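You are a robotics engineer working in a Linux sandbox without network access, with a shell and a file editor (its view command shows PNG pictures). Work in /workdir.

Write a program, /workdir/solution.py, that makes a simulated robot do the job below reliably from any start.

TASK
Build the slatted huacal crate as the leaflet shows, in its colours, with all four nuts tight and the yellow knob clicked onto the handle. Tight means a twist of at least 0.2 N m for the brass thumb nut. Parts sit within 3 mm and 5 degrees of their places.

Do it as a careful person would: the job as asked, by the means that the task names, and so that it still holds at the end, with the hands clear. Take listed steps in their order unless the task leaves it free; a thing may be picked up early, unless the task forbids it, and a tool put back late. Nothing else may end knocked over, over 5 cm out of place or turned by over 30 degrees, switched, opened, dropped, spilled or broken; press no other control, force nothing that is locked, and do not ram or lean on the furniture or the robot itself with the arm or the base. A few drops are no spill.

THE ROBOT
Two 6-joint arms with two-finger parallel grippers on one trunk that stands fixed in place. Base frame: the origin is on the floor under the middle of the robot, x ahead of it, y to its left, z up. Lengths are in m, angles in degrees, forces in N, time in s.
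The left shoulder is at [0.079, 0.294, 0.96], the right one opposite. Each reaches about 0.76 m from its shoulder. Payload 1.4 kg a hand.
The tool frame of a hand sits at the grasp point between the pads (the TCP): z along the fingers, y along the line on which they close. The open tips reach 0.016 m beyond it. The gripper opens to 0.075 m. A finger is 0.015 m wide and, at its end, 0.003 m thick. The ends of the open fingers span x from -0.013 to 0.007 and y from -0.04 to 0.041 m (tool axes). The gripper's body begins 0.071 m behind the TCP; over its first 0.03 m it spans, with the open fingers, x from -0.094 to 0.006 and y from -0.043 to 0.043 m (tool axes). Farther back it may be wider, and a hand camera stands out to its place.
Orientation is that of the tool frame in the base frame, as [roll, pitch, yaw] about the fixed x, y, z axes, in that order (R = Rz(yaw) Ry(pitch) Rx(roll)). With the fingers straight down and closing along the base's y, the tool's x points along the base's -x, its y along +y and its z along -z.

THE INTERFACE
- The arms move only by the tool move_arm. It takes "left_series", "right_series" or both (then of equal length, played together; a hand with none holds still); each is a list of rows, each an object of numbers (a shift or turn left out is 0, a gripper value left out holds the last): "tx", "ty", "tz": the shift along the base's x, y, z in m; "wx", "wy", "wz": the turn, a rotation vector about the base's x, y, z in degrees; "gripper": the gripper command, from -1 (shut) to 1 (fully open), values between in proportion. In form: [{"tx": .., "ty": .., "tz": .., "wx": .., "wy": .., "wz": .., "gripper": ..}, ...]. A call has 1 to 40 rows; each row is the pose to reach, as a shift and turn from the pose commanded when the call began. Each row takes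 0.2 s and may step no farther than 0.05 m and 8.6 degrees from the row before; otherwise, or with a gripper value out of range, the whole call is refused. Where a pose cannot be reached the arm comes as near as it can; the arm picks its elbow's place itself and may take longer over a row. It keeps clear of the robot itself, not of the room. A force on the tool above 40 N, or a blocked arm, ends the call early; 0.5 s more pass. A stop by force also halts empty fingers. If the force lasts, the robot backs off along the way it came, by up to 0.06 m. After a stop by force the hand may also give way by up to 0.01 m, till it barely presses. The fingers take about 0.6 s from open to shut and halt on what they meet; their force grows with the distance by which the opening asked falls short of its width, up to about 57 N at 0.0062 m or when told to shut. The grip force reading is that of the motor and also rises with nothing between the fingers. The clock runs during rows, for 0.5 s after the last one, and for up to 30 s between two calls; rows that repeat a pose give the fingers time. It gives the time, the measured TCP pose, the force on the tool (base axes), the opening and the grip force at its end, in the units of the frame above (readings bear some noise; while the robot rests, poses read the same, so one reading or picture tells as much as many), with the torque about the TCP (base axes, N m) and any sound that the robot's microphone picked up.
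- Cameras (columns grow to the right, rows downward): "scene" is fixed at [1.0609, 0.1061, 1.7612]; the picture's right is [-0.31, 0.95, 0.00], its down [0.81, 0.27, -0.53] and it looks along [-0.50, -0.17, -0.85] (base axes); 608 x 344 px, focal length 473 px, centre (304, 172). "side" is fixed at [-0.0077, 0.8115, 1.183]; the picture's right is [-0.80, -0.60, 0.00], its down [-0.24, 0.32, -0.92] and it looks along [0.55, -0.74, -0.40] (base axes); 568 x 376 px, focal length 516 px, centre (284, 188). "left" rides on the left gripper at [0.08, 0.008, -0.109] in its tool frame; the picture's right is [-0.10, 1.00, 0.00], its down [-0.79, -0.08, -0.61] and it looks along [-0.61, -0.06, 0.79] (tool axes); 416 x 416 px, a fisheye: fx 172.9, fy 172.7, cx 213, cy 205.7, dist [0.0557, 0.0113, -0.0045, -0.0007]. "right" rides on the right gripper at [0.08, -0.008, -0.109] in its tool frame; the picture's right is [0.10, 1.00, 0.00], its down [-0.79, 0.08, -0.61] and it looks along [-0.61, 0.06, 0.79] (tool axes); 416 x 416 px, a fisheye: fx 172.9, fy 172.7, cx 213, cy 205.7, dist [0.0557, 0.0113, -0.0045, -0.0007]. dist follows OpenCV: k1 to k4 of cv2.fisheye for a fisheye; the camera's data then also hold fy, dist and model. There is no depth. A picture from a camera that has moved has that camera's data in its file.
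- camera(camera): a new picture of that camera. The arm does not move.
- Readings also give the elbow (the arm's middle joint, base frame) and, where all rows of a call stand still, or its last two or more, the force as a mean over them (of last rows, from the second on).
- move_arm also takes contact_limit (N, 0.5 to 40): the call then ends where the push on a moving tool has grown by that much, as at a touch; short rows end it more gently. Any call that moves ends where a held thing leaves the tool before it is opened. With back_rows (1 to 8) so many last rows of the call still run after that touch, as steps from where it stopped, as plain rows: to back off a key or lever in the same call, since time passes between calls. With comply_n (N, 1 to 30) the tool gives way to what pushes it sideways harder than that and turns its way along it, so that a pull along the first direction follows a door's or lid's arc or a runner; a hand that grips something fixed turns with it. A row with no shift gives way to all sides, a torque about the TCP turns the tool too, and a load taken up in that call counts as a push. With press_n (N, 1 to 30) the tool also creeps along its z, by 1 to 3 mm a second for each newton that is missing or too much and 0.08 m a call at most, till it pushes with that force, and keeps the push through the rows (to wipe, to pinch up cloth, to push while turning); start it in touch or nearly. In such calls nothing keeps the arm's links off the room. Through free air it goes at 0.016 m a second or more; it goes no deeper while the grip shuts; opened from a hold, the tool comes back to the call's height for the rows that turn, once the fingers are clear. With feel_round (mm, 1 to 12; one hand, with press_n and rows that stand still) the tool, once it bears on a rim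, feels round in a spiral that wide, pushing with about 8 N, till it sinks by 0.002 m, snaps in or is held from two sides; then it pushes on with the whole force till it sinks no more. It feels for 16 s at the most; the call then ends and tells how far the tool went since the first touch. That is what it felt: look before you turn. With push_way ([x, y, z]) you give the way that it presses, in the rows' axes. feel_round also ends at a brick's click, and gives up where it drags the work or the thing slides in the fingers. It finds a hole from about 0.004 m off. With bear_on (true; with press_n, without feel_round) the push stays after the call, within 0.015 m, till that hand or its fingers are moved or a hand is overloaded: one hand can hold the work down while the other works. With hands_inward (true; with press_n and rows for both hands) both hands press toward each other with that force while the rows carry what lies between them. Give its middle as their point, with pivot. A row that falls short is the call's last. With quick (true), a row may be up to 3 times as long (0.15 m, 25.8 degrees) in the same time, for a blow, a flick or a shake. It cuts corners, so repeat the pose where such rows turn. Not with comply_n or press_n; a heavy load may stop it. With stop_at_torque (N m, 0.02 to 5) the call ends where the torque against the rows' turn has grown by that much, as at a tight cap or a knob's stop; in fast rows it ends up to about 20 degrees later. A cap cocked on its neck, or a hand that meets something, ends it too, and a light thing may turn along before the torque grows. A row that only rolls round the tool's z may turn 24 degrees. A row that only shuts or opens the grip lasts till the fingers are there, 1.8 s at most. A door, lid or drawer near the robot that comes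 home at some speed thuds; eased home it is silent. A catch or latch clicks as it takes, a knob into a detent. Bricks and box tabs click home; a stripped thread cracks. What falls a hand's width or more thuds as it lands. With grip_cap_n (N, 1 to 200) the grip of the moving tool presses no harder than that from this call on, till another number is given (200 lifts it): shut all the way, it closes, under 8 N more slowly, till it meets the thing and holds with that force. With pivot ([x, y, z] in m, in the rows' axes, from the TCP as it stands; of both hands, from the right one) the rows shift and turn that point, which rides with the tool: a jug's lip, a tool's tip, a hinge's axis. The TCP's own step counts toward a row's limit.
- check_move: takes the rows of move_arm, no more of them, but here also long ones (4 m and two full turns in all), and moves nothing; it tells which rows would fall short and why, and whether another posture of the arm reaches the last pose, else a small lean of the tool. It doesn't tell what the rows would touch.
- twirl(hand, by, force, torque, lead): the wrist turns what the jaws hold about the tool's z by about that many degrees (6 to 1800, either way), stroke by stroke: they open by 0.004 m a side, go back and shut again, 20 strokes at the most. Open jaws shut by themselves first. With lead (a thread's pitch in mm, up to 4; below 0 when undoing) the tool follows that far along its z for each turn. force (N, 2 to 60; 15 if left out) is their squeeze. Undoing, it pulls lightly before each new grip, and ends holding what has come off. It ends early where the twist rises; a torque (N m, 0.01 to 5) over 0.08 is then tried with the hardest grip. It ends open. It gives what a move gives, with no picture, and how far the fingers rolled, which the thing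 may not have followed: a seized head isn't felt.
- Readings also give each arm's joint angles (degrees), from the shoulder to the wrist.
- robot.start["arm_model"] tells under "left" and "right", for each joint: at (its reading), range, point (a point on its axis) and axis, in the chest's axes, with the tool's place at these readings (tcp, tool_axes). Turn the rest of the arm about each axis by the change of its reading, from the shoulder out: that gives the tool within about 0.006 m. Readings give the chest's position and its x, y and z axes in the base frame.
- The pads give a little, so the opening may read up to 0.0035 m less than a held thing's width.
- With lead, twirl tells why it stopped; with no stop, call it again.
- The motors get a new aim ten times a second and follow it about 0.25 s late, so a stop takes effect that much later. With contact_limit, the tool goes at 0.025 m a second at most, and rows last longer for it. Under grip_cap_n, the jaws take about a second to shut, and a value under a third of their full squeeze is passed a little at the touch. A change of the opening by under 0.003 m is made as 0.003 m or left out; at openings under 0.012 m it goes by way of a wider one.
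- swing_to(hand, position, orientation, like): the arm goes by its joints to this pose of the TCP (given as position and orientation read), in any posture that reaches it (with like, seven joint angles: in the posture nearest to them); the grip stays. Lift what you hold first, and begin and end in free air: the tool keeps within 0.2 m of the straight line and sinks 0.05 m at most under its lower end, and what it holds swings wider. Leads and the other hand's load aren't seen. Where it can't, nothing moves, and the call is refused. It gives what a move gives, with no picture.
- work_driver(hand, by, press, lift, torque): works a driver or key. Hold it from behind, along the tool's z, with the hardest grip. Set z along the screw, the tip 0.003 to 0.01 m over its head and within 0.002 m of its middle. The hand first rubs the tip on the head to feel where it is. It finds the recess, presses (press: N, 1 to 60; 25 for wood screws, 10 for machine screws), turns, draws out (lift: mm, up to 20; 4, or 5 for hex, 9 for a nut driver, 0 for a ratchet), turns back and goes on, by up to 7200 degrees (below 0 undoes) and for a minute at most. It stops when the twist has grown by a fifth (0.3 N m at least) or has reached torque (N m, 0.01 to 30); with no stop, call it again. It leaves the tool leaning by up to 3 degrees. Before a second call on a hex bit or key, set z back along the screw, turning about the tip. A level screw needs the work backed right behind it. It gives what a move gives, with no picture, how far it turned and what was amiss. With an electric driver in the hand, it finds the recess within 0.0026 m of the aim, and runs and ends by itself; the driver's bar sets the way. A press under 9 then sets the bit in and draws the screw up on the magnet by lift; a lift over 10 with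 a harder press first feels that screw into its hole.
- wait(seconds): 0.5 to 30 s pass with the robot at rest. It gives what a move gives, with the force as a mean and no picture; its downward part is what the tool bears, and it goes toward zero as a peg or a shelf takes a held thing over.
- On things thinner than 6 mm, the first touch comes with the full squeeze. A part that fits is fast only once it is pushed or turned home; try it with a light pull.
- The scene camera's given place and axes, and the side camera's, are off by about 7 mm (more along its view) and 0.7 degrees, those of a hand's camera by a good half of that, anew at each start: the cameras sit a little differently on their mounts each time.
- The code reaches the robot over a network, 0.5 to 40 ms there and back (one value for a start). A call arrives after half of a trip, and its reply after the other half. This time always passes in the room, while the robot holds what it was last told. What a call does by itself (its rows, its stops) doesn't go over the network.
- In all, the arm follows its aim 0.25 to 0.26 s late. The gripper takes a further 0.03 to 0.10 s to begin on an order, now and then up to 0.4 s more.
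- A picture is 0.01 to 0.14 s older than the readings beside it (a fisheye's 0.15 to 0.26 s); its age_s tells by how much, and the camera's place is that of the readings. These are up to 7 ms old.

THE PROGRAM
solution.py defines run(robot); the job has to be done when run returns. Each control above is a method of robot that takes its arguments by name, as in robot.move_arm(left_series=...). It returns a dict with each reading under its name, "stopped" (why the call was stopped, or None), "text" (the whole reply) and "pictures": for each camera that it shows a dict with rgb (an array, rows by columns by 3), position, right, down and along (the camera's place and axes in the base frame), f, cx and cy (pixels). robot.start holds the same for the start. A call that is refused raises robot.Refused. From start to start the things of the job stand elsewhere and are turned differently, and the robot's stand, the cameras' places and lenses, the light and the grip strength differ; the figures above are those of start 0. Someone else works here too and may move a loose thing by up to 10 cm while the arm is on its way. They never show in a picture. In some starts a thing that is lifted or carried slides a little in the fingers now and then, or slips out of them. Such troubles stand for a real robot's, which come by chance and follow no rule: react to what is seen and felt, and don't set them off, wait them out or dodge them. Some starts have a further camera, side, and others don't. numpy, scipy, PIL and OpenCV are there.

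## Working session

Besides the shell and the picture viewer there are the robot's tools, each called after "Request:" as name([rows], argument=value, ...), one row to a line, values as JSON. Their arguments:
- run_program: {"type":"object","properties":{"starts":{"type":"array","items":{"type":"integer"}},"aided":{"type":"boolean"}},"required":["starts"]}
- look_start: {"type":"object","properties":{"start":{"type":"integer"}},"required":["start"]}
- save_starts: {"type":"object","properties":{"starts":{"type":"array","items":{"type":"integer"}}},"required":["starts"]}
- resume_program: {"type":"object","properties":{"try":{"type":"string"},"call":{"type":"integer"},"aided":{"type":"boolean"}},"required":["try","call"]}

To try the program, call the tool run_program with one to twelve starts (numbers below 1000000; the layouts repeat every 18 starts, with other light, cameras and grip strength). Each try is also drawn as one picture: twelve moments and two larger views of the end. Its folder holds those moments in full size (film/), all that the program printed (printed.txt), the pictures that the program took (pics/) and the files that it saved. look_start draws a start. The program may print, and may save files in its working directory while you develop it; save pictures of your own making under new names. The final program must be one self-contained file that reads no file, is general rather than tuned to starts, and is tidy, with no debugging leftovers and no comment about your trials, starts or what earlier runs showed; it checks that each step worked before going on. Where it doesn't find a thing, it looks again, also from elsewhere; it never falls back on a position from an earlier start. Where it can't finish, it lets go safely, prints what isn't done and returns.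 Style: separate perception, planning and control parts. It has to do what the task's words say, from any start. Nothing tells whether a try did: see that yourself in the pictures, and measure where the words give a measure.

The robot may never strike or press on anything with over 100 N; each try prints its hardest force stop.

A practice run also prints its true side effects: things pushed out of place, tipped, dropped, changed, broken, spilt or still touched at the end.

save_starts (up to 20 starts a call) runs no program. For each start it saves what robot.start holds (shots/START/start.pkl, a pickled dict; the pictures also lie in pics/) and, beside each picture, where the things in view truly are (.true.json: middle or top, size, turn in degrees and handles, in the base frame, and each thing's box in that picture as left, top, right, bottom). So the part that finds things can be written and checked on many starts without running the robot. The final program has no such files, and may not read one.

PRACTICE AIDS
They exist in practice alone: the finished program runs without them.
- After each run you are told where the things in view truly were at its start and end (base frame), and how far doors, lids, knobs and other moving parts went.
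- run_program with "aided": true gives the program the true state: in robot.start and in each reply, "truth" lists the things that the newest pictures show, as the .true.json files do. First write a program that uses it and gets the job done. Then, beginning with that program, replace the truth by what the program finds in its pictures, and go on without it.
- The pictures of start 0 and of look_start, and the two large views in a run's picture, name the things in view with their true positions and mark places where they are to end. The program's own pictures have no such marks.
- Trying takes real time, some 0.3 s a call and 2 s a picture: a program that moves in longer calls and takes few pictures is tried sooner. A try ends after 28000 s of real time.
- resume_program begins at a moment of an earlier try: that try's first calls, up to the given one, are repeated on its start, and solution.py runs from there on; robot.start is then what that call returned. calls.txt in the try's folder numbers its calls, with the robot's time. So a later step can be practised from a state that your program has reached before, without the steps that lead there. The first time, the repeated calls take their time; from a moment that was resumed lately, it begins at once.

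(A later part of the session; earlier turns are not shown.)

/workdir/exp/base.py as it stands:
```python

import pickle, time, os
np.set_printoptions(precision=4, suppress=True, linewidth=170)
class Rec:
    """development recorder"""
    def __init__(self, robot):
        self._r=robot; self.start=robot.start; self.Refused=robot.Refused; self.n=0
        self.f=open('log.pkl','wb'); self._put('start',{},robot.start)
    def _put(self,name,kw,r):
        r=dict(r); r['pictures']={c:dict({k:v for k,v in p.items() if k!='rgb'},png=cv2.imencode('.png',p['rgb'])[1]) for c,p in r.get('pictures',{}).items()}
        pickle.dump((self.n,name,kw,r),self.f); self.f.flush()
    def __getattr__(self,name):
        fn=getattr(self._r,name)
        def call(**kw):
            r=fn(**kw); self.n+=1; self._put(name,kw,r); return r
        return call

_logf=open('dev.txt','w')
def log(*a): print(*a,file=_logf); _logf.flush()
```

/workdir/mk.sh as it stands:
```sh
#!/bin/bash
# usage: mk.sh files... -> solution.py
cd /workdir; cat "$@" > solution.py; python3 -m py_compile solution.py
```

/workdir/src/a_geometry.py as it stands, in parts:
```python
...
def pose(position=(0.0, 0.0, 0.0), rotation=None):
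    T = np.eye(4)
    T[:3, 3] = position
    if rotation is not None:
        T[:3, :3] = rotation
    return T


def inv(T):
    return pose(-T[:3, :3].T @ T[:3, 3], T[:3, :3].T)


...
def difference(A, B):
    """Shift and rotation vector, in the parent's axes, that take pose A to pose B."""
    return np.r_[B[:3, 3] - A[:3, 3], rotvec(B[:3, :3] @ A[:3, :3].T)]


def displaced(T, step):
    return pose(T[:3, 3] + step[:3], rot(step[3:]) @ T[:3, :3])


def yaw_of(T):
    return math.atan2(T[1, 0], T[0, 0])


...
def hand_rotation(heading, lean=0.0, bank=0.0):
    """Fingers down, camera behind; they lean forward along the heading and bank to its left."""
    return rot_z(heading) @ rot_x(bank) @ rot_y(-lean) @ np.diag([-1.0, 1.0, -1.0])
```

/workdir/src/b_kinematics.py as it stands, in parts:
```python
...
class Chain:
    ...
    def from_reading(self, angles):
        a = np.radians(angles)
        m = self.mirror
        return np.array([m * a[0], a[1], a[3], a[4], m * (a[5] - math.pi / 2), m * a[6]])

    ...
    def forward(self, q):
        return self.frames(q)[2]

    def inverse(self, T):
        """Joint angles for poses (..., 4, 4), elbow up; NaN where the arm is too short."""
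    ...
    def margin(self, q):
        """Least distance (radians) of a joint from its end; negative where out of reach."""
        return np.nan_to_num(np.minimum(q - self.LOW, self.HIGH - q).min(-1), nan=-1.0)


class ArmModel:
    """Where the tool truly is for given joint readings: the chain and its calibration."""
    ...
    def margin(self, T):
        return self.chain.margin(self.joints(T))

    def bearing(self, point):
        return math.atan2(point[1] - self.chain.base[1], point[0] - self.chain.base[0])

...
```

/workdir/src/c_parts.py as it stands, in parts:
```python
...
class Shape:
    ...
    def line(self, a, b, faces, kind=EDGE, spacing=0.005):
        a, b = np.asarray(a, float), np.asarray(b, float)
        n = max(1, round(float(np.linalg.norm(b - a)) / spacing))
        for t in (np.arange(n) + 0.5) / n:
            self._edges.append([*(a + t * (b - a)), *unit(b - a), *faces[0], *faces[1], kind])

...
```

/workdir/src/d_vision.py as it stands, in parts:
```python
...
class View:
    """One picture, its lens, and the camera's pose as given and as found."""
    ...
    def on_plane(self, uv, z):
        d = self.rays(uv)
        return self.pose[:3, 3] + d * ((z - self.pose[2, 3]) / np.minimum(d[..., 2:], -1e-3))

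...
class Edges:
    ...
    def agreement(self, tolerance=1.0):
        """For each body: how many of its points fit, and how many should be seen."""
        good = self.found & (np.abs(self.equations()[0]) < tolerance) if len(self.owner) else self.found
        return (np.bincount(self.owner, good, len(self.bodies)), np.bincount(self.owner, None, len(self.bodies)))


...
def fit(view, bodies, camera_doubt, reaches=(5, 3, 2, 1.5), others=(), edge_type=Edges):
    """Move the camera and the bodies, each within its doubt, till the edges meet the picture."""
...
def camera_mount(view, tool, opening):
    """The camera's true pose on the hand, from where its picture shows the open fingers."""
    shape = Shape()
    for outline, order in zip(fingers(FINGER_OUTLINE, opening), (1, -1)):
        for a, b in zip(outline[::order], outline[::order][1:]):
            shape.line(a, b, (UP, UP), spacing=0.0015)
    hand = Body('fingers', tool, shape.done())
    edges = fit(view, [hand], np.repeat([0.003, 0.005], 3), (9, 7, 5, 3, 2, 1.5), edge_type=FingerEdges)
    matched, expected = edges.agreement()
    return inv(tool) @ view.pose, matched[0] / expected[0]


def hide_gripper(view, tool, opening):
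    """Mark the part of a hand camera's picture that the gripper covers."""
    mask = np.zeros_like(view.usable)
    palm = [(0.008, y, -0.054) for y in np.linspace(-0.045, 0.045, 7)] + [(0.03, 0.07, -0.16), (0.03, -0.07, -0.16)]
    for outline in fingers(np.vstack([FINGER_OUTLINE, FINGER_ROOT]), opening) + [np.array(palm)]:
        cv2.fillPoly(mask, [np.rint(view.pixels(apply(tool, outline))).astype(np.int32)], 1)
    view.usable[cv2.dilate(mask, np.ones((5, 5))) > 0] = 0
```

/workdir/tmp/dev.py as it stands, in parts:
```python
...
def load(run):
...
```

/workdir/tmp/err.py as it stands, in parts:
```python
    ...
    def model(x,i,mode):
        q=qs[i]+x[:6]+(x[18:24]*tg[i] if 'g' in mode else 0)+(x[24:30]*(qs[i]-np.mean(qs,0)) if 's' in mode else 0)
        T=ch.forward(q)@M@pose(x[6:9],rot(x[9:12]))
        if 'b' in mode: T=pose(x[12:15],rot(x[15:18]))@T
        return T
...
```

View /workdir/tmp/layouts.png

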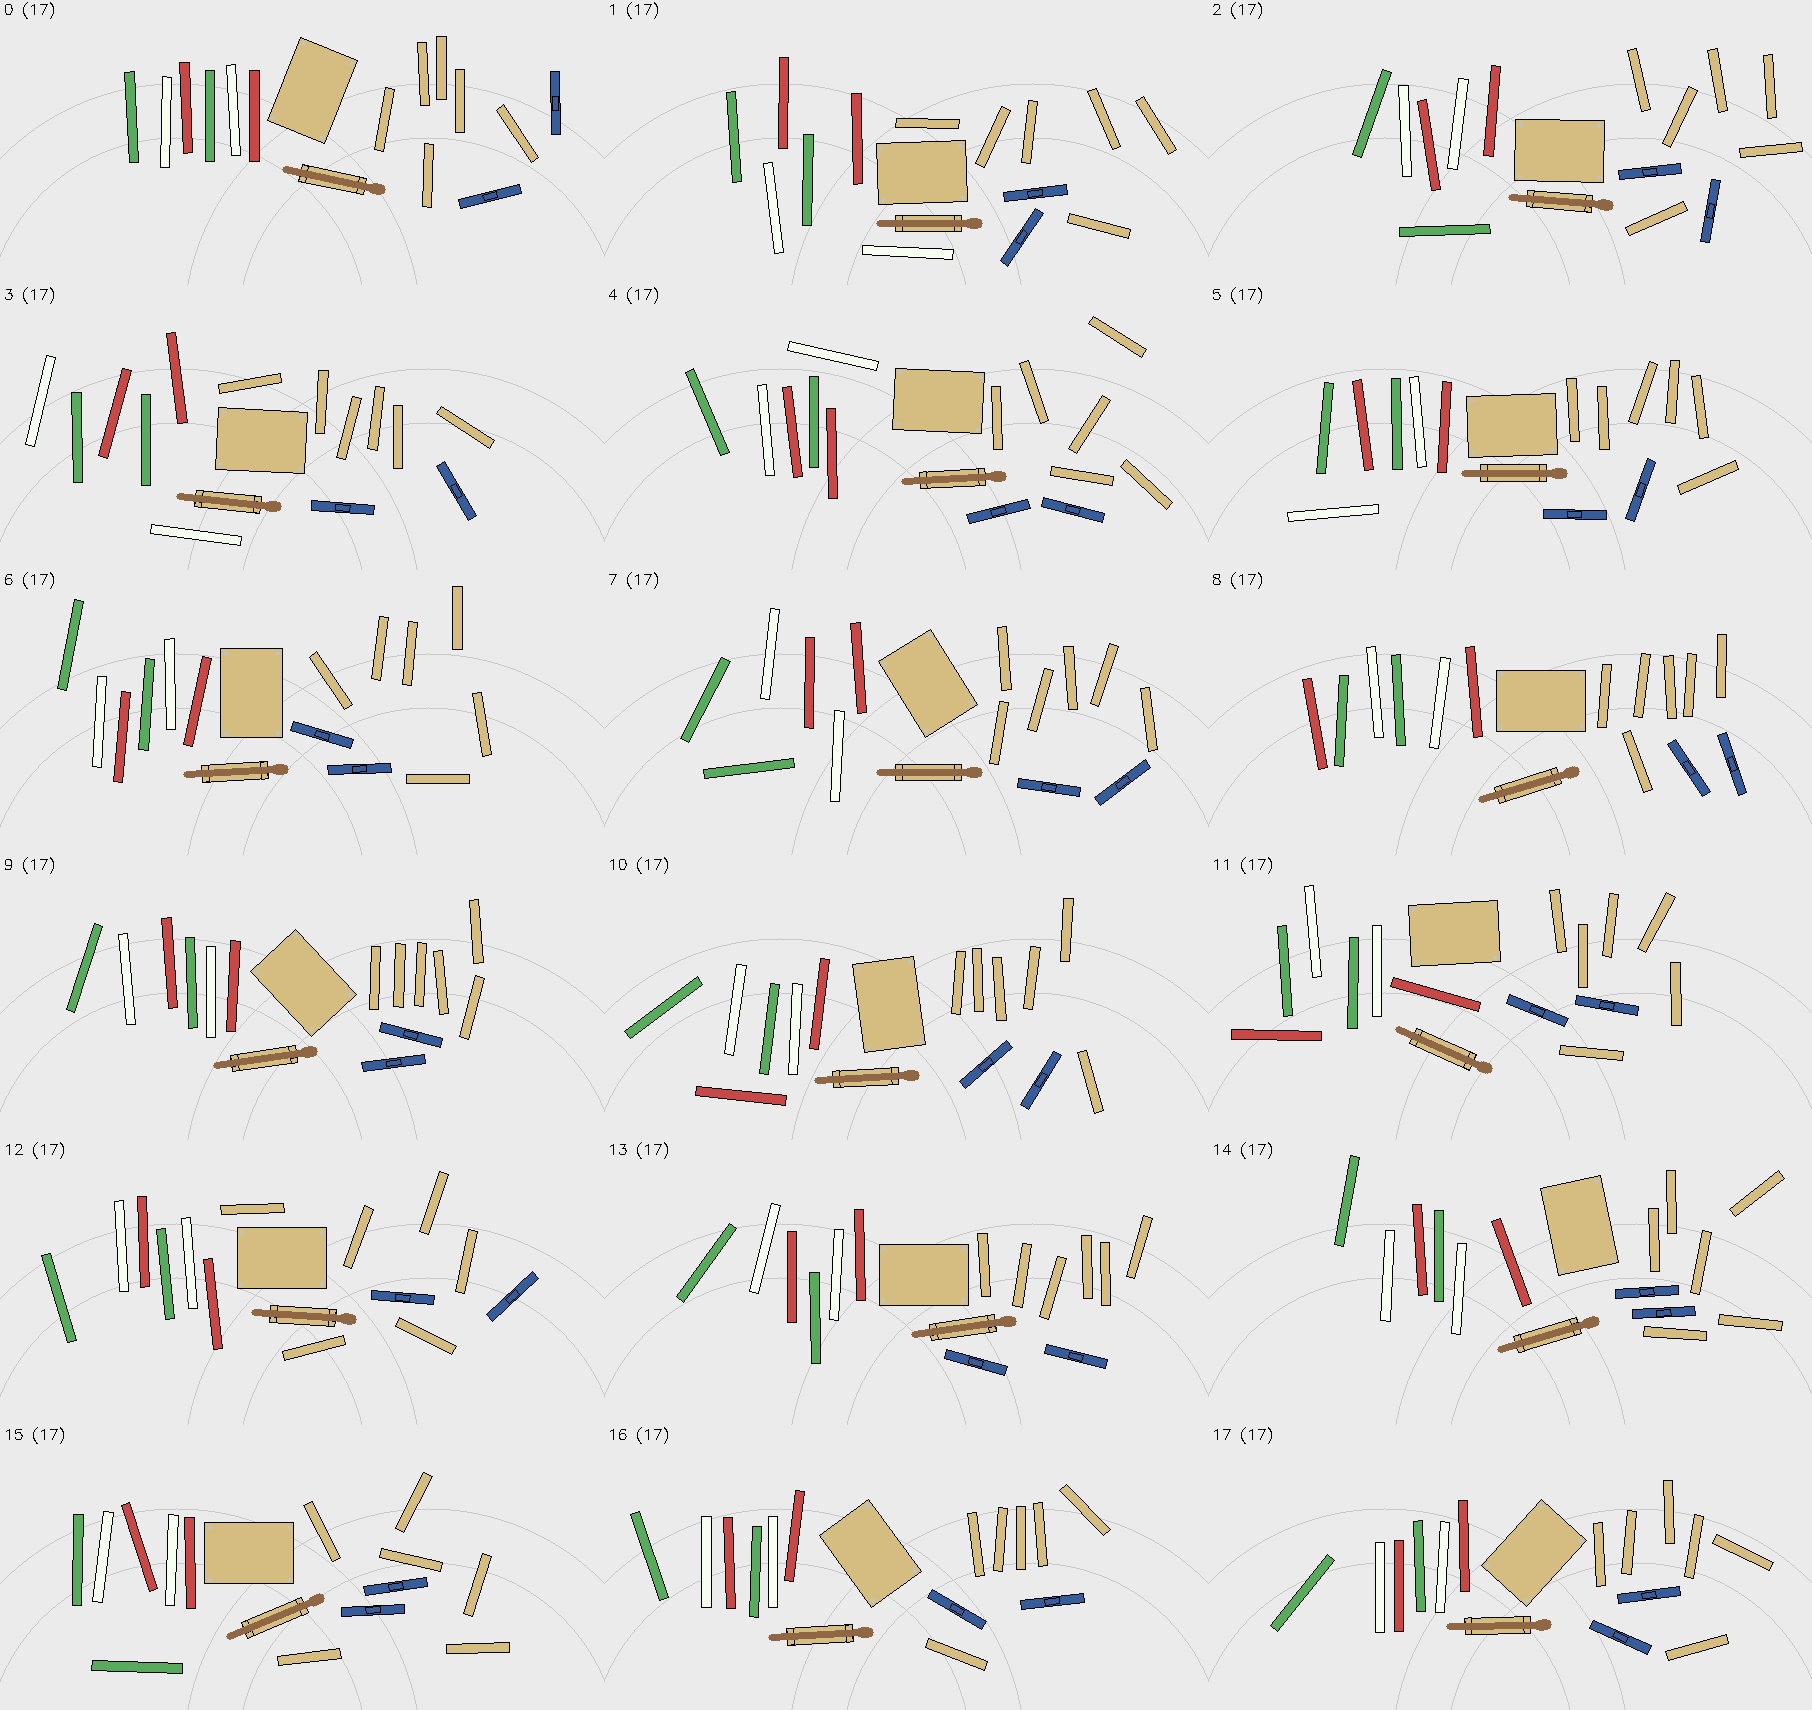

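View /workdir/runs/006_start1/film.png

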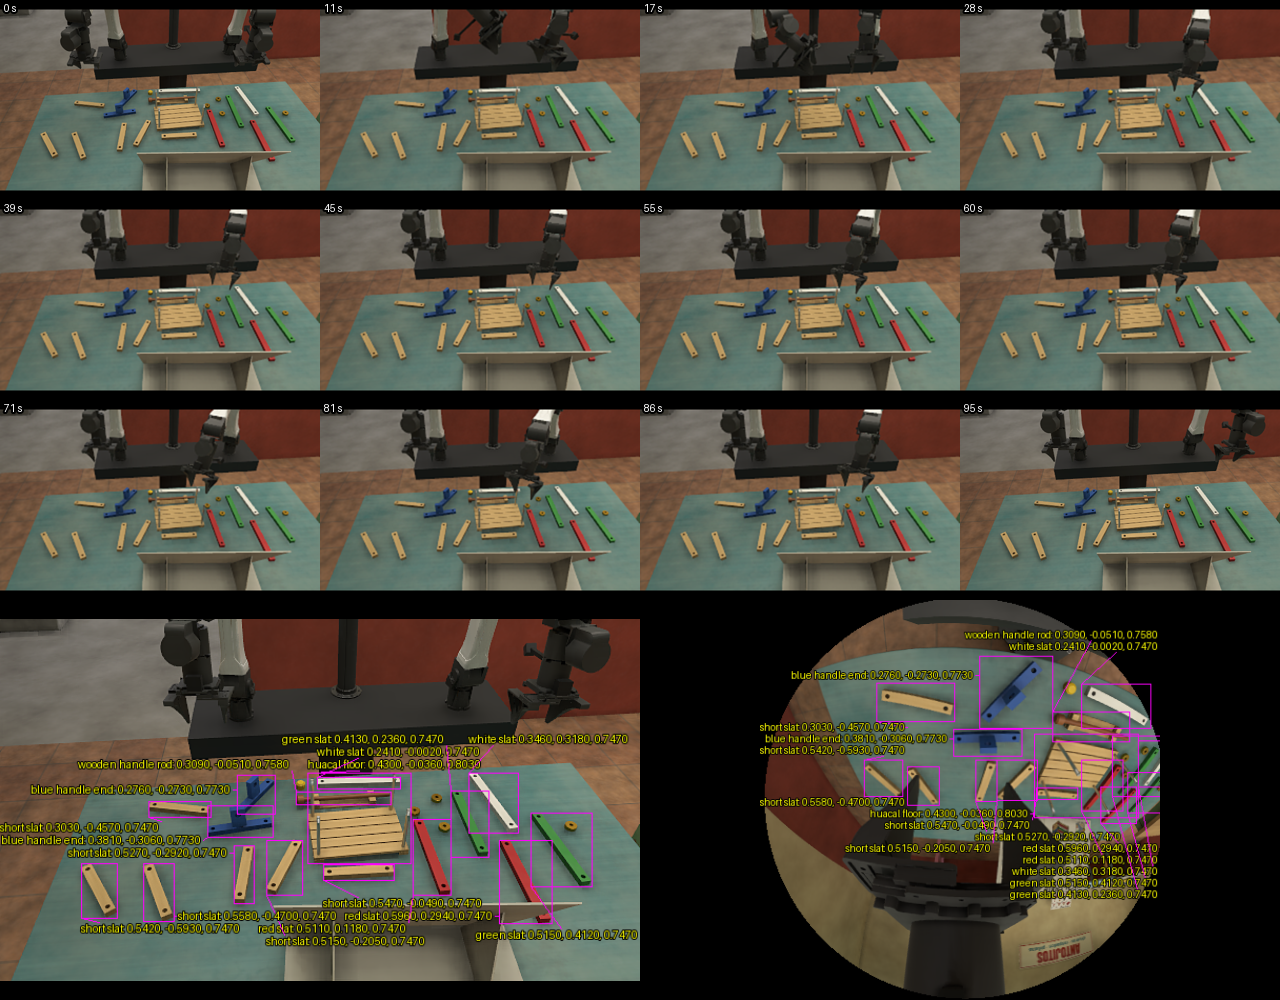

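```bash
cd /workdir && cut -c1-190 runs/006_start1/dev.txt | sed -n 9,90p; cat tmp/err.py; cat exp/e2.py
```

```text
R 20 t 17.1 pos [ 0.4022 -0.0703  1.0004] err [ 2.2 -0.3  0.4] [-0.2  0.2 -0.1] dq [-0.12  0.61 -0.96  0.79  0.06 -0.18] F [0.1, 0.4, 0.6] w 0.075
arrive 26 t 23.8 pos [0.4645 0.1407 0.9176] err [ 4.1 49.6 -2.4] [-1.2  0.3  2.4] dq [ 6.97 -3.52  5.62 -1.96  3.21  3.53] F [2.0, -1.4, 0.5] w 0.075
  wait 27 t 25.4 pos [0.4641 0.1398 0.9174] err [ 3.7 48.7 -2.6] [-1.2  0.3  2.3] dq [ 6.84 -3.52  5.66 -2.02  3.2   3.5 ] F [0.4, 0.2, 0.0] w 0.075
  wait 28 t 26.9 pos [0.4641 0.1398 0.9174] err [ 3.7 48.7 -2.6] [-1.2  0.3  2.3] dq [ 6.84 -3.52  5.66 -2.02  3.2   3.5 ] F [-0.1, 0.0, -0.5] w 0.075
  wait 29 t 28.4 pos [0.464  0.1398 0.9173] err [ 3.6 48.7 -2.7] [-1.2  0.3  2.3] dq [ 6.84 -3.53  5.71 -2.05  3.2   3.49] F [-0.3, 1.5, -0.3] w 0.075
  hold 30 t 29.5 pos [0.464  0.1398 0.9173] err [ 3.6 48.7 -2.7] [-1.2  0.3  2.3] dq [ 6.84 -3.53  5.71 -2.05  3.2   3.49] F [0.5, -0.2, -0.4] w 0.075
  hold 31 t 30.6 pos [0.464  0.1398 0.9172] err [ 3.6 48.7 -2.8] [-1.2  0.3  2.3] dq [ 6.84 -3.53  5.73 -2.07  3.2   3.49] F [-0.1, 0.1, 0.3] w 0.075
  hold 32 t 31.8 pos [0.464  0.1398 0.9172] err [ 3.6 48.7 -2.8] [-1.2  0.3  2.3] dq [ 6.84 -3.53  5.73 -2.07  3.2   3.49] F [-0.7, 0.0, 0.3] w 0.075
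   corr [-1.7 -1.2 -1.1] [-0.14  0.11 -0.1 ] dq [-0.17 -0.14  0.45 -0.29  0.12 -0.15] cmd [-6.22  4.99 -8.17  3.4  -2.88 -2.95]
   corr [ 0.2 -1.4 -0.1] [-0.27  0.08 -0.15] dq [-0.03  0.15 -0.17 -0.04  0.3  -0.03] cmd [-6.05  5.13 -8.62  3.71 -3.   -2.8 ]
   corr [ 0.9 -0.2 -0.2] [ 0.14 -0.11 -0.01] dq [-0.03  0.18 -0.22  0.01 -0.16  0.06] cmd [-6.03  4.98 -8.44  3.76 -3.3  -2.79]
   corr [ 0.3  0.7 -0.9] [ 0.13  0.03 -0.06] dq [ 0.07  0.11  0.03 -0.04 -0.03  0.16] cmd [-6.01  4.78 -8.19  3.72 -3.13 -2.86]
   corr [ 0.5  1.2 -1.2] [-0.01  0.13  0.15] dq [ 0.2   0.13  0.06 -0.07  0.08  0.01] cmd [-6.08  4.69 -8.23  3.75 -3.11 -3.02]
   corr [-0.8  0.5 -1.1] [0.18 0.24 0.1 ] dq [-0.01  0.09  0.04  0.16 -0.1  -0.07] cmd [-6.27  4.61 -8.36  3.85 -3.2  -3.02]
   corr [-0.4  0.3 -0.8] [ 0.12  0.16 -0.  ] dq [ 0.    0.1  -0.01  0.12 -0.03  0.02] cmd [-6.26  4.52 -8.39  3.67 -3.13 -2.93]
   corr [ 0.9 -1.3  1.8] [-0.05 -0.21 -0.06] dq [-0.12  0.06 -0.44  0.17 -0.07 -0.03] cmd [-6.26  4.43 -8.37  3.55 -3.13 -2.95]
arrive 42 t 39.3 pos [0.4157 0.1442 0.9175] err [ 4.8 48.9 -2.5] [-1.2  0.2  2.3] dq [ 7.7  -3.68  5.27 -1.58  3.58  4.2 ] F [1.2, -0.7, 1.4] w 0.075
  wait 43 t 40.8 pos [0.415  0.1442 0.9169] err [ 4.1 48.9 -3.1] [-1.2  0.3  2.3] dq [ 7.64 -3.71  5.41 -1.61  3.54  4.16] F [0.4, -0.1, 1.0] w 0.075
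  wait 44 t 42.3 pos [0.415  0.1442 0.9169] err [ 4.1 48.9 -3.1] [-1.2  0.3  2.3] dq [ 7.64 -3.71  5.41 -1.61  3.54  4.16] F [0.2, 0.0, 0.6] w 0.075
  wait 45 t 43.8 pos [0.415  0.1443 0.9168] err [ 4.1 49.  -3.2] [-1.2  0.3  2.3] dq [ 7.66 -3.71  5.44 -1.63  3.55  4.18] F [0.2, -0.6, 0.6] w 0.075
  hold 46 t 45.0 pos [0.415  0.1443 0.9168] err [ 4.1 49.  -3.2] [-1.2  0.3  2.3] dq [ 7.66 -3.71  5.44 -1.63  3.55  4.18] F [-0.1, 0.0, -0.3] w 0.075
  hold 47 t 46.1 pos [0.4149 0.1443 0.9168] err [ 4.  49.  -3.2] [-1.2  0.3  2.3] dq [ 7.65 -3.73  5.46 -1.63  3.54  4.17] F [-0.5, -1.0, 0.4] w 0.075
  hold 48 t 47.2 pos [0.4149 0.1443 0.9167] err [ 4.  49.  -3.3] [-1.2  0.3  2.3] dq [ 7.65 -3.72  5.48 -1.66  3.54  4.17] F [0.8, -0.1, 0.1] w 0.075
   corr [ 0.7 20.6 -4.2] [-0.84  0.34  0.87] dq [ 3.25 -1.74  3.22 -1.47  1.91  1.69] cmd [-4.19  2.91 -4.32  1.55 -1.92 -2.15]
   corr [ 1.7  8.2 -1.3] [-0.2   0.02  0.14] dq [ 1.33 -0.51  0.98 -0.49  0.72  0.96] cmd [-5.92  4.32 -6.82  2.77 -2.95 -2.97]
   corr [0.4 3.  0.1] [-0.27  0.07  0.1 ] dq [ 0.56 -0.3   0.38 -0.14  0.46  0.28] cmd [-6.63  4.78 -7.65  3.19 -3.34 -3.48]
   corr [0.5 1.1 0.2] [-0.06 -0.08  0.04] dq [ 0.19 -0.12  0.13 -0.11  0.08  0.13] cmd [-6.93  5.03 -7.99  3.35 -3.59 -3.62]
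   corr [-0.   0.3  0.7] [-0.06 -0.08 -0.06] dq [ 0.06 -0.15  0.06 -0.    0.07  0.1 ] cmd [-7.03  5.12 -8.1   3.43 -3.62 -3.69]
   corr [-0.   0.4  0.4] [-0.06 -0.08 -0.06] dq [ 0.07 -0.14  0.12 -0.07  0.07  0.11] cmd [-7.06  5.21 -8.15  3.45 -3.65 -3.75]
   corr [-0.2 -0.6  0.5] [-0.06 -0.08 -0.06] dq [-0.08 -0.08  0.02 -0.04  0.   -0.02] cmd [-7.09  5.31 -8.24  3.51 -3.68 -3.82]
   corr [-0.1 -0.6  0.5] [-0.06 -0.08 -0.06] dq [-0.07 -0.06 -0.01 -0.03  0.   -0.01] cmd [-7.04  5.35 -8.24  3.53 -3.68 -3.81]
arrive 58 t 54.6 pos [0.4386 0.1271 0.917 ] err [ 4.7 48.  -3. ] [-1.   0.3  2.3] dq [ 6.89 -3.65  5.67 -1.9   3.01  3.57] F [0.4, -0.4, 0.4] w 0.075
   corr [ 0.3  0.1 -1.9] [-0.56  0.28 -0.17] dq [ 0.32  0.12  0.3  -0.44  0.79  0.15] cmd [-6.21  4.97 -7.84  3.06 -2.67 -2.98]
   corr [ 0.   0.1 -1.4] [-0.07  0.05 -0.09] dq [ 0.07  0.06  0.24 -0.28  0.15  0.1 ] cmd [-6.52  4.96 -8.28  3.61 -3.44 -3.11]
   corr [-0.7  0.2 -0.8] [0.05 0.21 0.01] dq [ 0.01  0.05  0.05  0.1   0.06 -0.03] cmd [-6.58  4.93 -8.56  3.92 -3.59 -3.21]
   corr [0.7 0.9 1. ] [ 0.34 -0.13  0.24] dq [-0.01  0.03 -0.29  0.32 -0.44 -0.05] cmd [-6.58  4.88 -8.62  3.82 -3.67 -3.17]
   corr [-0.6 -0.4 -0.4] [ 0.4  -0.05  0.04] dq [-0.25  0.07 -0.06  0.14 -0.47 -0.08] cmd [-6.58  4.82 -8.28  3.44 -3.24 -3.11]
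   corr [-0.4 -0.2 -0.4] [-0.2   0.02 -0.24] dq [ 0.05 -0.09  0.25 -0.23  0.3   0.17] cmd [-6.35  4.7  -8.13  3.22 -2.8  -3.04]
   corr [-0.4 -0.8  0.2] [-0.05 -0.21  0.2 ] dq [-0.17 -0.18  0.26 -0.31 -0.23 -0.3 ] cmd [-6.39  4.82 -8.43  3.49 -3.09 -3.21]
   corr [-0.5  0.5 -0.6] [ 0.13  0.03 -0.1 ] dq [ 0.   -0.05  0.17 -0.03 -0.04  0.13] cmd [-6.22  4.97 -8.66  3.78 -2.84 -2.92]
arrive 68 t 61.9 pos [0.4639 0.1008 0.9179] err [ 5.1 49.4 -2.1] [-1.2  0.3  2.1] dq [ 6.51 -4.42  7.1  -2.81  3.1   3.33] F [0.7, -0.4, 1.2] w 0.075
   corr [ 1.8 19.  -3.7] [-0.62  0.18  0.6 ] dq [ 2.51 -1.81  3.61 -1.91  1.45  1.39] cmd [-3.6   3.4  -5.58  2.41 -1.7  -1.74]
   corr [-0.4  7.3 -0.6] [-0.46 -0.05  0.44] dq [ 0.91 -1.16  1.97 -1.08  0.54  0.23] cmd [-4.97  4.88 -8.44  3.94 -2.49 -2.46]
   corr [0.8 3.  1.2] [-0.06 -0.08  0.13] dq [ 0.38 -0.33  0.26 -0.02  0.12  0.22] cmd [-5.44  5.75 -9.96  4.77 -2.76 -2.55]
   corr [-0.   2.   0.3] [-0.    0.    0.13] dq [ 0.21 -0.25  0.31 -0.06  0.04  0.07] cmd [ -5.65   6.   -10.22   4.84  -2.82  -2.66]
   corr [-0.7  1.2  0.4] [-0.07  0.05  0.09] dq [ 0.11 -0.29  0.35 -0.05  0.09 -0.02] cmd [ -5.76   6.19 -10.47   4.91  -2.83  -2.69]
   corr [-0.5  1.  -1.2] [-0.02  0.13  0.09] dq [ 0.1  -0.08  0.37 -0.19  0.08 -0.03] cmd [ -5.81   6.39 -10.74   4.98  -2.88  -2.67]
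   corr [ 0.2  1.  -0.3] [-0.09  0.18  0.14] dq [ 0.18  0.02  0.01  0.08  0.17 -0.05] cmd [ -5.86   6.47 -11.02   5.12  -2.93  -2.64]
   corr [-0.3 -0.2 -1. ] [-0.02  0.13  0.09] dq [-0.02  0.09  0.06 -0.05  0.02 -0.14] cmd [ -5.96   6.48 -11.06   5.09  -3.03  -2.6 ]
arrive 78 t 69.3 pos [0.4335 0.0898 0.917 ] err [ 5.6 47.9 -3. ] [-1.2  0.3  2.5] dq [ 6.56 -4.43  7.02 -2.6   2.93  3.12] F [0.3, -0.3, 0.3] w 0.075
   corr [-1.9  2.4 -3.9] [-0.05  0.2  -0.47] dq [ 0.24 -0.34  1.35 -0.83  0.47  0.56] cmd [-5.85  5.84 -9.5   3.98 -2.56 -2.51]
   corr [-0.2 -1.1  1.4] [-0.33  0.05 -0.32] dq [ 0.01 -0.07 -0.17  0.11  0.42  0.16] cmd [ -6.04   6.33 -11.11   4.97  -3.01  -3.02]
   corr [0.9 0.4 1.3] [ 0.05 -0.2   0.22] dq [ 0.04 -0.06 -0.17  0.1  -0.22 -0.09] cmd [ -6.05   6.41 -10.96   4.91  -3.41  -3.19]
   corr [1.3 1.1 0.8] [ 0.   -0.    0.32] dq [ 0.2   0.05 -0.26  0.2  -0.05 -0.11] cmd [ -6.09   6.46 -10.77   4.79  -3.18  -3.1 ]
   corr [-0.1 -0.7  0.7] [0.07 0.07 0.22] dq [-0.11  0.1  -0.34  0.31 -0.17 -0.29] cmd [ -6.29   6.42 -10.54   4.59  -3.12  -2.99]
   corr [-0.  -0.6  0.9] [ 0.2  -0.05  0.01] dq [-0.14  0.08 -0.35  0.33 -0.24 -0.05] cmd [ -6.19   6.27 -10.12   4.23  -2.97  -2.71]
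   corr [-0.4 -0.7  0.3] [ 0.13  0.01 -0.13] dq [-0.14  0.07 -0.19  0.21 -0.1   0.04] cmd [-6.06  6.14 -9.68  3.84 -2.74 -2.67]
   corr [-0.6  0.6 -0.8] [ 0.2   0.08 -0.03] dq [-0.02 -0.    0.13  0.06 -0.1   0.07] cmd [-5.94  6.03 -9.43  3.6  -2.66 -2.72]
arrive 88 t 76.8 pos [0.4706 0.101  0.9158] err [ 2.6 49.  -4.2] [-1.1  0.4  2.2] dq [ 6.24 -4.5   7.77 -3.    2.87  3.14] F [-0.3, 0.2, 0.4] w 0.075
   corr [ 1.8 21.1 -3.1] [-0.72  0.25  0.95] dq [ 2.76 -1.98  3.79 -1.78  1.51  1.27] cmd [-3.45  3.48 -6.06  2.57 -1.58 -1.61]
   corr [1.3 7.4 0. ] [-0.6   0.    0.19] dq [ 1.11 -0.84  1.38 -0.77  0.89  0.58] cmd [-4.95  5.14 -9.18  4.11 -2.41 -2.24]
   corr [0.2 2.6 0.8] [ 0.12 -0.39  0.01] dq [ 0.2  -0.53  0.69 -0.41 -0.18  0.3 ] cmd [ -5.55   5.84 -10.38   4.79  -2.89  -2.54]
   corr [ 0.5  2.7 -0.7] [-0.06  0.19  0.33] dq [ 0.37 -0.08  0.24 -0.04  0.15 -0.03] cmd [ -5.65   6.21 -10.9    5.09  -2.76  -2.71]
   corr [0.6 1.1 0.7] [-0.06  0.06  0.28] dq [ 0.18 -0.02 -0.13  0.16  0.03 -0.13] cmd [ -5.86   6.31 -11.15   5.16  -2.85  -2.67]
   corr [0.2 0.6 0.3] [0.07 0.07 0.02] dq [ 0.07  0.06 -0.18  0.23  0.    0.05] cmd [ -5.96   6.34 -11.1    5.08  -2.87  -2.59]
   corr [-0.6 -0.6  0.3] [ 0.14  0.15 -0.18] dq [-0.1   0.13 -0.33  0.4  -0.01  0.08] cmd [ -6.     6.3  -10.98   4.94  -2.87  -2.62]
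   corr [0.9 0.  0.1] [ 0.06 -0.06 -0.03] dq [ 0.03  0.17 -0.28  0.1  -0.05  0.09] cmd [ -5.94   6.2  -10.73   4.67  -2.88  -2.67]
slow 98 t 85.0 pos [0.4533 0.0998 0.9405] err [ 3.3 49.8 -6.5] [-0.8  0.7  2.1] dq [ 6.49 -4.51  7.88 -2.88  2.94  3.39] F [-0.7, 0.6, -1.1] w 0.075
slow 99 t 86.1 pos [0.454  0.099  0.9399] err [ 4.  49.  -4.1] [-1.   0.5  2.1] dq [ 6.45 -4.49  7.38 -2.6   2.96  3.34] F [-0.1, -0.1, 0.4] w 0.075
slow 100 t 87.2 pos [0.4539 0.0987 0.937 ] err [ 3.9 48.7 -4. ] [-1.   0.4  2. ] dq [ 6.42 -4.54  7.45 -2.72  3.01  3.39] F [0.5, -0.9, 0.1] w 0.075
slow 101 t 88.3 pos [0.4541 0.099  0.935 ] err [ 4.1 49.  -3. ] [-1.1  0.3  2.1] dq [ 6.47 -4.62  7.38 -2.67  3.    3.34] F [0.4, 0.8, -0.4] w 0.075
slow 102 t 89.5 pos [0.4533 0.0996 0.931 ] err [ 3.3 49.6 -4. ] [-1.   0.5  2.1] dq [ 6.48 -4.6   7.53 -2.64  2.97  3.37] F [-0.6, 1.1, 0.2] w 0.075
slow 103 t 90.6 pos [0.4541 0.0996 0.93  ] err [ 4.1 49.6 -2. ] [-1.1  0.2  2.2] dq [ 6.52 -4.75  7.39 -2.65  2.94  3.37] F [0.0, 0.2, 0.8] w 0.075
slow 104 t 91.7 pos [0.4541 0.0997 0.9271] err [ 4.1 49.7 -1.9] [-1.1  0.2  2.2] dq [ 6.53 -4.74  7.35 -2.63  2.95  3.38] F [0.3, -0.1, 1.3] w 0.075
slow 105 t 92.8 pos [0.4541 0.098  0.9247] err [ 4.1 48.  -1.3] [-1.2  0.1  2.1] dq [ 6.34 -4.74  7.29 -2.78  2.94  3.28] F [2.1, -0.8, 0.6] w 0.075
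exec(open('/workdir/tmp/dev.py').read())
D=pickle.load(open('/workdir/tmp/ba0.pkl','rb'))
def grav(ch,q):
    pts,ax,T=ch.frames(q); cs=[(pts[1]+pts[2])/2,(pts[2]+pts[3])/2,(pts[3]+pts[4])/2,apply(T,[-.04,0,-.11])]; ms=[1.5,1.0,.45,.7]; first=[1,2,3,5]
    tau=np.zeros(6)
    for c,m,f in zip(cs,ms,first):
        for j in range(f+1): tau[j]+=ax[j]@np.cross(c-pts[j],[0,0,-9.81*m])
    return tau
for run in D:
  for side in('left','right'):
    P=[p for p in D[run]['pics'] if p['side']==side]
    if len(P)<10: continue
    ch=Chain([.06,.3,.96],-1) if side=='left' else Chain([.06,-.3,.96],1)
    Ts=[rp(p['r'],side) for p in P]; qs=[ch.inverse(T) for T in Ts]; M=inv(Ts[0])@P[0]['given']; tg=np.array([grav(ch,q) for q in qs])
    first=np.array([p['first'] for p in P]); w=np.where(first,1,.2)
    def model(x,i,mode):
        q=qs[i]+x[:6]+(x[18:24]*tg[i] if 'g' in mode else 0)+(x[24:30]*(qs[i]-np.mean(qs,0)) if 's' in mode else 0)
        T=ch.forward(q)@M@pose(x[6:9],rot(x[9:12]))
        if 'b' in mode: T=pose(x[12:15],rot(x[15:18]))@T
        return T
    sig=np.r_[[.05]*6,[.004]*3,[.007]*3,[.005]*3,[.005]*3,[.02]*6,[.02]*6]
    print(run,side,'chest',P[0]['r']['chest position'],P[0]['r']['chest axes'][0])
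    for mode in('','g','s','gs','gsb'):
        f=lambda x:np.r_[np.concatenate([difference(model(x,i,mode),P[i]['pose'])/np.r_[[.0005]*3,[.002]*3]*w[i] for i in range(len(P))]),x/sig]
        x=least_squares(f,np.zeros(30)).x; R=np.array([difference(model(x,i,mode),P[i]['pose']) for i in range(len(P))])
        print('  %3s'%mode,'rms mm',(np.sqrt((R[first,:3]**2).mean(0))*1e3).round(2),'deg',np.degrees(np.sqrt((R[first,3:]**2).mean(0))).round(2),'dq',np.degrees(x[:6]).round(1),'mount',(x[6:9]*1e3).round(1),np.degrees(x[9:12]).round(1),('g',np.degrees(x[18:24]).round(2)) if mode=='g' else '')
    if run=='005_start19' and side=='left':
        for i in range(len(P)):
            Tt=P[i]['pose']@inv(M@pose(x[6:9],rot(x[9:12]))); print(P[i]['n'],'q',np.degrees(qs[i]).round(1),'dq',np.degrees(ch.inverse(Tt)-qs[i]).round(2),'res',(R[i,:3]*1e3).round(1))
def run(robot):
    R=Rec(robot); L=SArm(R,'left'); Q=SArm(R,'right')
    th=robot.start['truth']
    get=lambda n:[t for t in th if n in t['name']]
    c=get('floor')[0]['centre']; rod=get('rod')[0]['centre']
    for A,sg in ((L,1),(Q,-1)):
        A.sync(); home=A.cmd
        def view(T):
            if A.ch.margin(T)>0.05: A.go(T,hold=2); A.show(); A.pic(); return True
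        view(P(.42,sg*.3,.97,0,20))
        for w in (.05,.022,0.): A.grip(w,2); A.pic()
        view(P(.42,sg*.45,.95,sg*30,25)); view(P(.45,sg*.3,.87,0,25)); view(P(.38,sg*.3,.86,-sg*60,10)); view(P(.35,sg*.3,.86,sg*70,10))
        view(P(.40,sg*.2,.92,-sg*30,25))
        if sg<0:
            for b in get('blue'):
                for h in (0,70): view(P(b['centre'][0]+.03,b['centre'][1],.86,h,25))
            view(P(.40,sg*.2,.92,-sg*30,25))
        view(P(rod[0]+.02,rod[1],.90,-sg*30,20)); view(P(c[0],c[1]+sg*.12,.91,-sg*70,20)); view(P(c[0]-.02,c[1],.91,-sg*30,35))
        base=P(c[0]-.05,c[1]+sg*.04,.92,-sg*45,20)
        if view(base):
            for ax in range(6):
                for k in (1,2,3,2,1,0) if ax in(0,1,2,5) else ():
                    d=np.zeros(6); d[ax]=k*(.002 if ax<3 else .012); A.rows([displaced(base,d)]*2); A.show(f'step{ax} {k}'); A.pic()
        A.go(P(.3,sg*.35,1.0,0,10))
    # push the floor sideways by a post with shut fingers, and the rest
    R.camera(camera='scene')
    f=get('floor')[0]; F=pose([*c[:2],.74],rot_z(np.radians(f['yaw'])))
    posts=apply(F,[(x,y,.1) for x in(.095,-.095) for y in(.062,-.062)]); p=min(posts,key=lambda p:np.linalg.norm(p[:2]-[.06,.3]))
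    h=np.degrees(np.arctan2(p[1]-.3,p[0]-.06))
    L.grip(.06); L.go(P(p[0],p[1],.93,h,25)); L.pic(); L.go(P(p[0],p[1],.85,h,25),step=.02); L.pic(); L.grip(0,2); L.show('post'); L.pic()
    for k in range(1,5): L.go(P(p[0]+.02*k,p[1]+.0*k,.85,h,25+2*k),step=.01); L.show('drag'); L.pic()
    L.grip(.06); L.go(P(p[0],p[1],.96,h,25)); R.camera(camera='scene')
```

```bash
cd /workdir && cat > src/h_control.py <<'EOF'


# --------------------------------------------------------------------------------------
# Control: one arm
# --------------------------------------------------------------------------------------

FULL_OPENING = 0.075


class Setback(Exception):
    """A step didn't go as planned. Looking again and planning anew may mend it."""


class Hand:
    """Moves the true tool along poses, making up for the soft joints, and keeps track of what it holds."""

    def __init__(self, robot, side):
        self.robot, self.side, self.model = robot, side, ArmModel(side)
        self.reading = robot.start
        self.aim = self._read_pose()
        self.lag = np.zeros(6)
        self.mount = camera_mount(View(robot.start['pictures'][side]), self.aim, self.opening)
        self.held, self.hold = None, None

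    def _read_pose(self):
        turn = Rotation.from_euler('xyz', self.reading[self.side + '_orientation'], degrees=True)
        return pose(self.reading[self.side + '_position'], turn.as_matrix())

    @property
    def joints(self):
        return self.model.chain.inverse(self._read_pose())

    @property
    def tool(self):
        return self.model.tool(self.joints)

    @property
    def opening(self):
        return self.reading[self.side + '_grip_width']

    def view(self):
        view = View(self.robot.camera(camera=self.side)['pictures'][self.side])
        view.pose = self.tool @ self.mount
        hide_gripper(view, self.tool, self.opening)
        return view

    def take_reading(self, reading, aim=None):
        """Without an aim, the call has ended somewhere on its way and the arm rests there."""
        self.reading = reading
        self.aim = displaced(self._read_pose(), self.lag) if aim is None else aim
        if self.held is not None:
            self.held.pose = self.tool @ self.hold

    def _send(self, aims, opening=None, **options):
        rows = []
        for aim in aims:
            step = difference(self.aim, aim)
            rows.append(dict(zip(('tx', 'ty', 'tz', 'wx', 'wy', 'wz'), np.r_[step[:3], np.degrees(step[3:])].tolist())))
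            if opening is not None:
                rows[-1]['gripper'] = float(np.clip(2 * opening / FULL_OPENING - 1, -1, 1))
        reading = self.robot.move_arm(**{self.side + '_series': rows}, **options)
        complete = not reading['stopped'] and 'as far as the arm can' not in reading['text']
        self.take_reading(reading, aims[-1] if complete else None)
        return complete

    def _nominal(self, T):
        q = self.model.joints(T)
        if np.isnan(q).any():
            raise Setback('a pose is out of reach')
        return self.model.chain.forward(q)

    def follow(self, poses, touching=False, **options):
        """One row for each pose. What a free move ends short by is added to the next ones."""
        aims = [self.aim]
        for T in poses:
            aims += list(line(aims[-1], displaced(self._nominal(T), self.lag), 0.048, math.radians(8.4)))
        for first in range(1, len(aims), 20):
            if not self._send(aims[first:first + 20], **options):
                return False
        if not touching:
            self.lag += 0.7 * difference(self._read_pose(), self._nominal(poses[-1]))
        return True

    def must_follow(self, poses, **options):
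        if not self.follow(poses, **options):
            raise Setback(f'the {self.side} arm was stopped: {self.reading["stopped"] or "out of reach"}')

    def move(self, T, pace=0.02, **options):
        self.must_follow([*line(self.tool, T, pace, 5 * pace), T], **options)

    def settle(self, T, tolerance=0.001, tries=4):
        for _ in range(tries):
            error = difference(self.tool, T)
            if np.linalg.norm(error[:3]) < tolerance and np.linalg.norm(error[3:]) < 8 * tolerance:
                return
            self.must_follow([T, T])

    def grip(self, opening, force=200):
        self._send([self.aim], opening, grip_cap_n=force)
        if opening == 0:
            self._send([self.aim] * 2)
EOF
python - <<'EOF'
import re
p='/workdir/src/a_geometry.py'; s=open(p).read()
s=s.replace('''def yaw_of(T):''','''def line(A, B, distance, angle):
    """Evenly spaced poses after A up to B, no step longer than the distance or the angle."""
    step = difference(A, B)
    n = max(1, math.ceil(max(np.linalg.norm(step[:3]) / distance, np.linalg.norm(step[3:]) / angle)))
    return np.array([displaced(A, step * k / n) for k in range(1, n + 1)])


def yaw_of(T):''')
s+='''

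def hand_pose(position, heading, lean=0.0):
    """The same with a position, and the angles in degrees."""
    return pose(position, hand_rotation(math.radians(heading), math.radians(lean)))
'''
open(p,'w').write(s)
p='/workdir/src/b_kinematics.py'; s=open(p).read()
s=s.replace('''    def bearing(self, point):''','''    def swing(self, A, B, pace):
        """Poses after A up to B with all joints turning evenly."""
        a, b = self.joints(A), self.joints(B)
        step = difference(A, B)
        n = max(1, math.ceil(max(np.linalg.norm(step[:3]), 0.27 * np.linalg.norm(step[3:]), 0.2 * np.abs(b - a).max()) / pace))
        return np.array([self.tool(a + (b - a) * k / n) for k in range(1, n + 1)])

    def bearing(self, point):''')
s=re.sub(r'    def from_reading.*?\n\n','',s,1,flags=re.S)
open(p,'w').write(s)
p='/workdir/src/d_vision.py'; s=open(p).read()
s=s.replace('''    edges = fit(view, [hand], np.repeat([0.003, 0.005], 3), (9, 7, 5, 3, 2, 1.5), edge_type=FingerEdges)
    matched, expected = edges.agreement()
    return inv(tool) @ view.pose, matched[0] / expected[0]''','''    fit(view, [hand], np.repeat([0.003, 0.005], 3), (9, 7, 5, 3, 2, 1.5), edge_type=FingerEdges)
    return inv(tool) @ view.pose''')
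open(p,'w').write(s)
EOF
cat > tmp/k3.py <<'EOF'
exec(open('/workdir/tmp/dev.py').read())
m=ArmModel('left')
for p,h,l in [((.27,.42,1.0),20,0),((.33,.45,.95),75,10),((.50,.50,.95),15,35),((.53,.27,.94),10,35),((.47,.08,.96),-25,28),((.32,.08,.95),-85,10),((.36,.28,.93),-50,5)]:
    T=hand_pose(p,h,l); print(p,h,l,np.degrees(m.joints(T)).round(),np.degrees(m.margin(T)).round())
d=pickle.load(open('/workdir/shots/0/start.pkl','rb')); v=View(d['pictures']['scene'])
for z in (.86,.9): print(z,v.on_plane(np.array([[225,38],[547,88],[548,110],[227,60]],float),z))
v=View(d['pictures']['side'])
print(d['arm_model']['left'])
EOF
python tmp/k3.py
```

```text
(0.27, 0.42, 1.0) 20 0 [28.  3. 97. 80. -0.  8.] 8.0
(0.33, 0.45, 0.95) 75 10 [ 31.   8. 101.  63.  -7. -44.] 25.0
(0.5, 0.5, 0.95) 15 35 [26. 25. 85. 36.  6.  9.] 52.0
(0.53, 0.27, 0.94) 10 35 [ -6.  23.  90.  33.  -9. -13.] 55.0
(0.47, 0.08, 0.96) -25 28 [-29.  27.  78.  48.  -2.  -3.] 40.0
(0.32, 0.08, 0.95) -85 10 [-42.  15.  93.  64.   7.  43.] 24.0
(0.36, 0.28, 0.93) -50 5 [ -8.  11. 104.  62.   3.  42.] 26.0
0.86 [[ 0.188 -0.407  0.86 ]
 [ 0.1    0.436  0.86 ]
 [ 0.173  0.442  0.86 ]
 [ 0.263 -0.37   0.86 ]]
0.9 [[ 0.227 -0.385  0.9  ]
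 [ 0.142  0.421  0.9  ]
 [ 0.212  0.427  0.9  ]
 [ 0.298 -0.348  0.9  ]]
{'at': [18.8, 17.04, 0.0, 87.91, 74.55, 90.22, 18.74], 'range': [[-148.0, 173.0], [-88.0, 118.0], [0.0, 0.0], [2.0, 175.0], [-88.0, 88.0], [2.0, 178.0], [-118.0, 118.0]], 'point': [[0.06, 0.3, -0.0409], [0.0789, 0.2935, 0.0], [0.0789, 0.2935, 0.0], [0.1522, 0.2686, 0.2524], [0.3909, 0.1873, 0.2472], [0.4289, 0.1744, 0.1735], [0.3919, 0.1872, 0.1379]], 'axis': [[0.0, 0.0, -1.0], [0.3223, 0.9466, 0.0], [0.0, 0.0, 0.0], [0.3223, 0.9466, 0.0], [0.3223, 0.9466, 0.0], [0.9466, -0.3223, 0.0088], [-0.0095, -0.0008, 1.0]], 'slides': [False, False, False, False, False, False, False], 'tcp': [0.3491, 0.1873, 0.0065], 'tool_axes': [[-1.0, 0.0011, -0.0095], [0.0011, 1.0, 0.0008], [0.0095, 0.0008, -1.0]]}<stdin>:27: DeprecationWarning: 'count' is passed as positional argument
```

View /workdir/start0/pics/000_side.png

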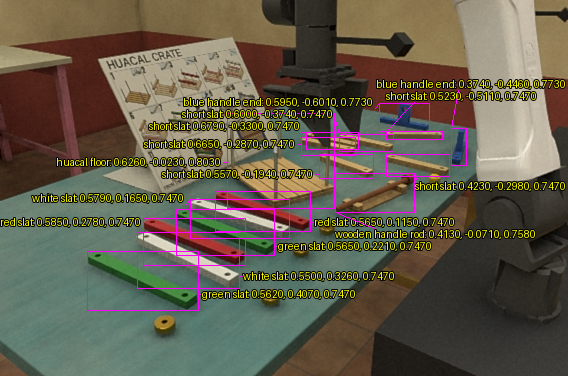

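```bash
cd /workdir && cat > exp/e5.py <<'EOF'
SURVEY = (((0.33, 0.45, 0.95), 75, 10), ((0.52, 0.50, 0.93), 15, 35), ((0.55, 0.27, 0.93), 10, 35),
          ((0.48, 0.08, 0.95), -25, 28), ((0.32, 0.08, 0.95), -85, 10), ((0.36, 0.28, 0.93), -50, 5))
def run(robot):
    R=Rec(robot)
    H=[Hand(R,'left'),Hand(R,'right')]
    for h in H:
        h.grip(0); s=h.model.sign
        for p,hd,l in SURVEY+(((.27,.42,.98),20,5),):
            T=hand_pose(np.array(p)*(1,s,1),hd*s,l)
            ok=h.follow([*h.model.swing(h.tool,T,.04),T]); h.view()
            log(h.side,ok,R.n,h.reading['time_s'],(difference(T,h.tool)[:3]*1e3).round(1),(h.lag[:3]*1e3).round(1))
EOF
./mk.sh src/[a-e]_*.py src/h_*.py exp/base.py exp/e5.py; python - <<'EOF'
exec(open('/workdir/tmp/dev.py').read())
d=pickle.load(open('/workdir/shots/0/start.pkl','rb')); v=View(d['pictures']['side'])
for z in (.87,.89): print(v.on_plane(np.array([[375,340],[470,262]],float),z))
EOF
```

```text
[[0.148 0.462 0.87 ]
 [0.123 0.278 0.87 ]]
[[0.138 0.484 0.89 ]
 [0.115 0.312 0.89 ]]
```

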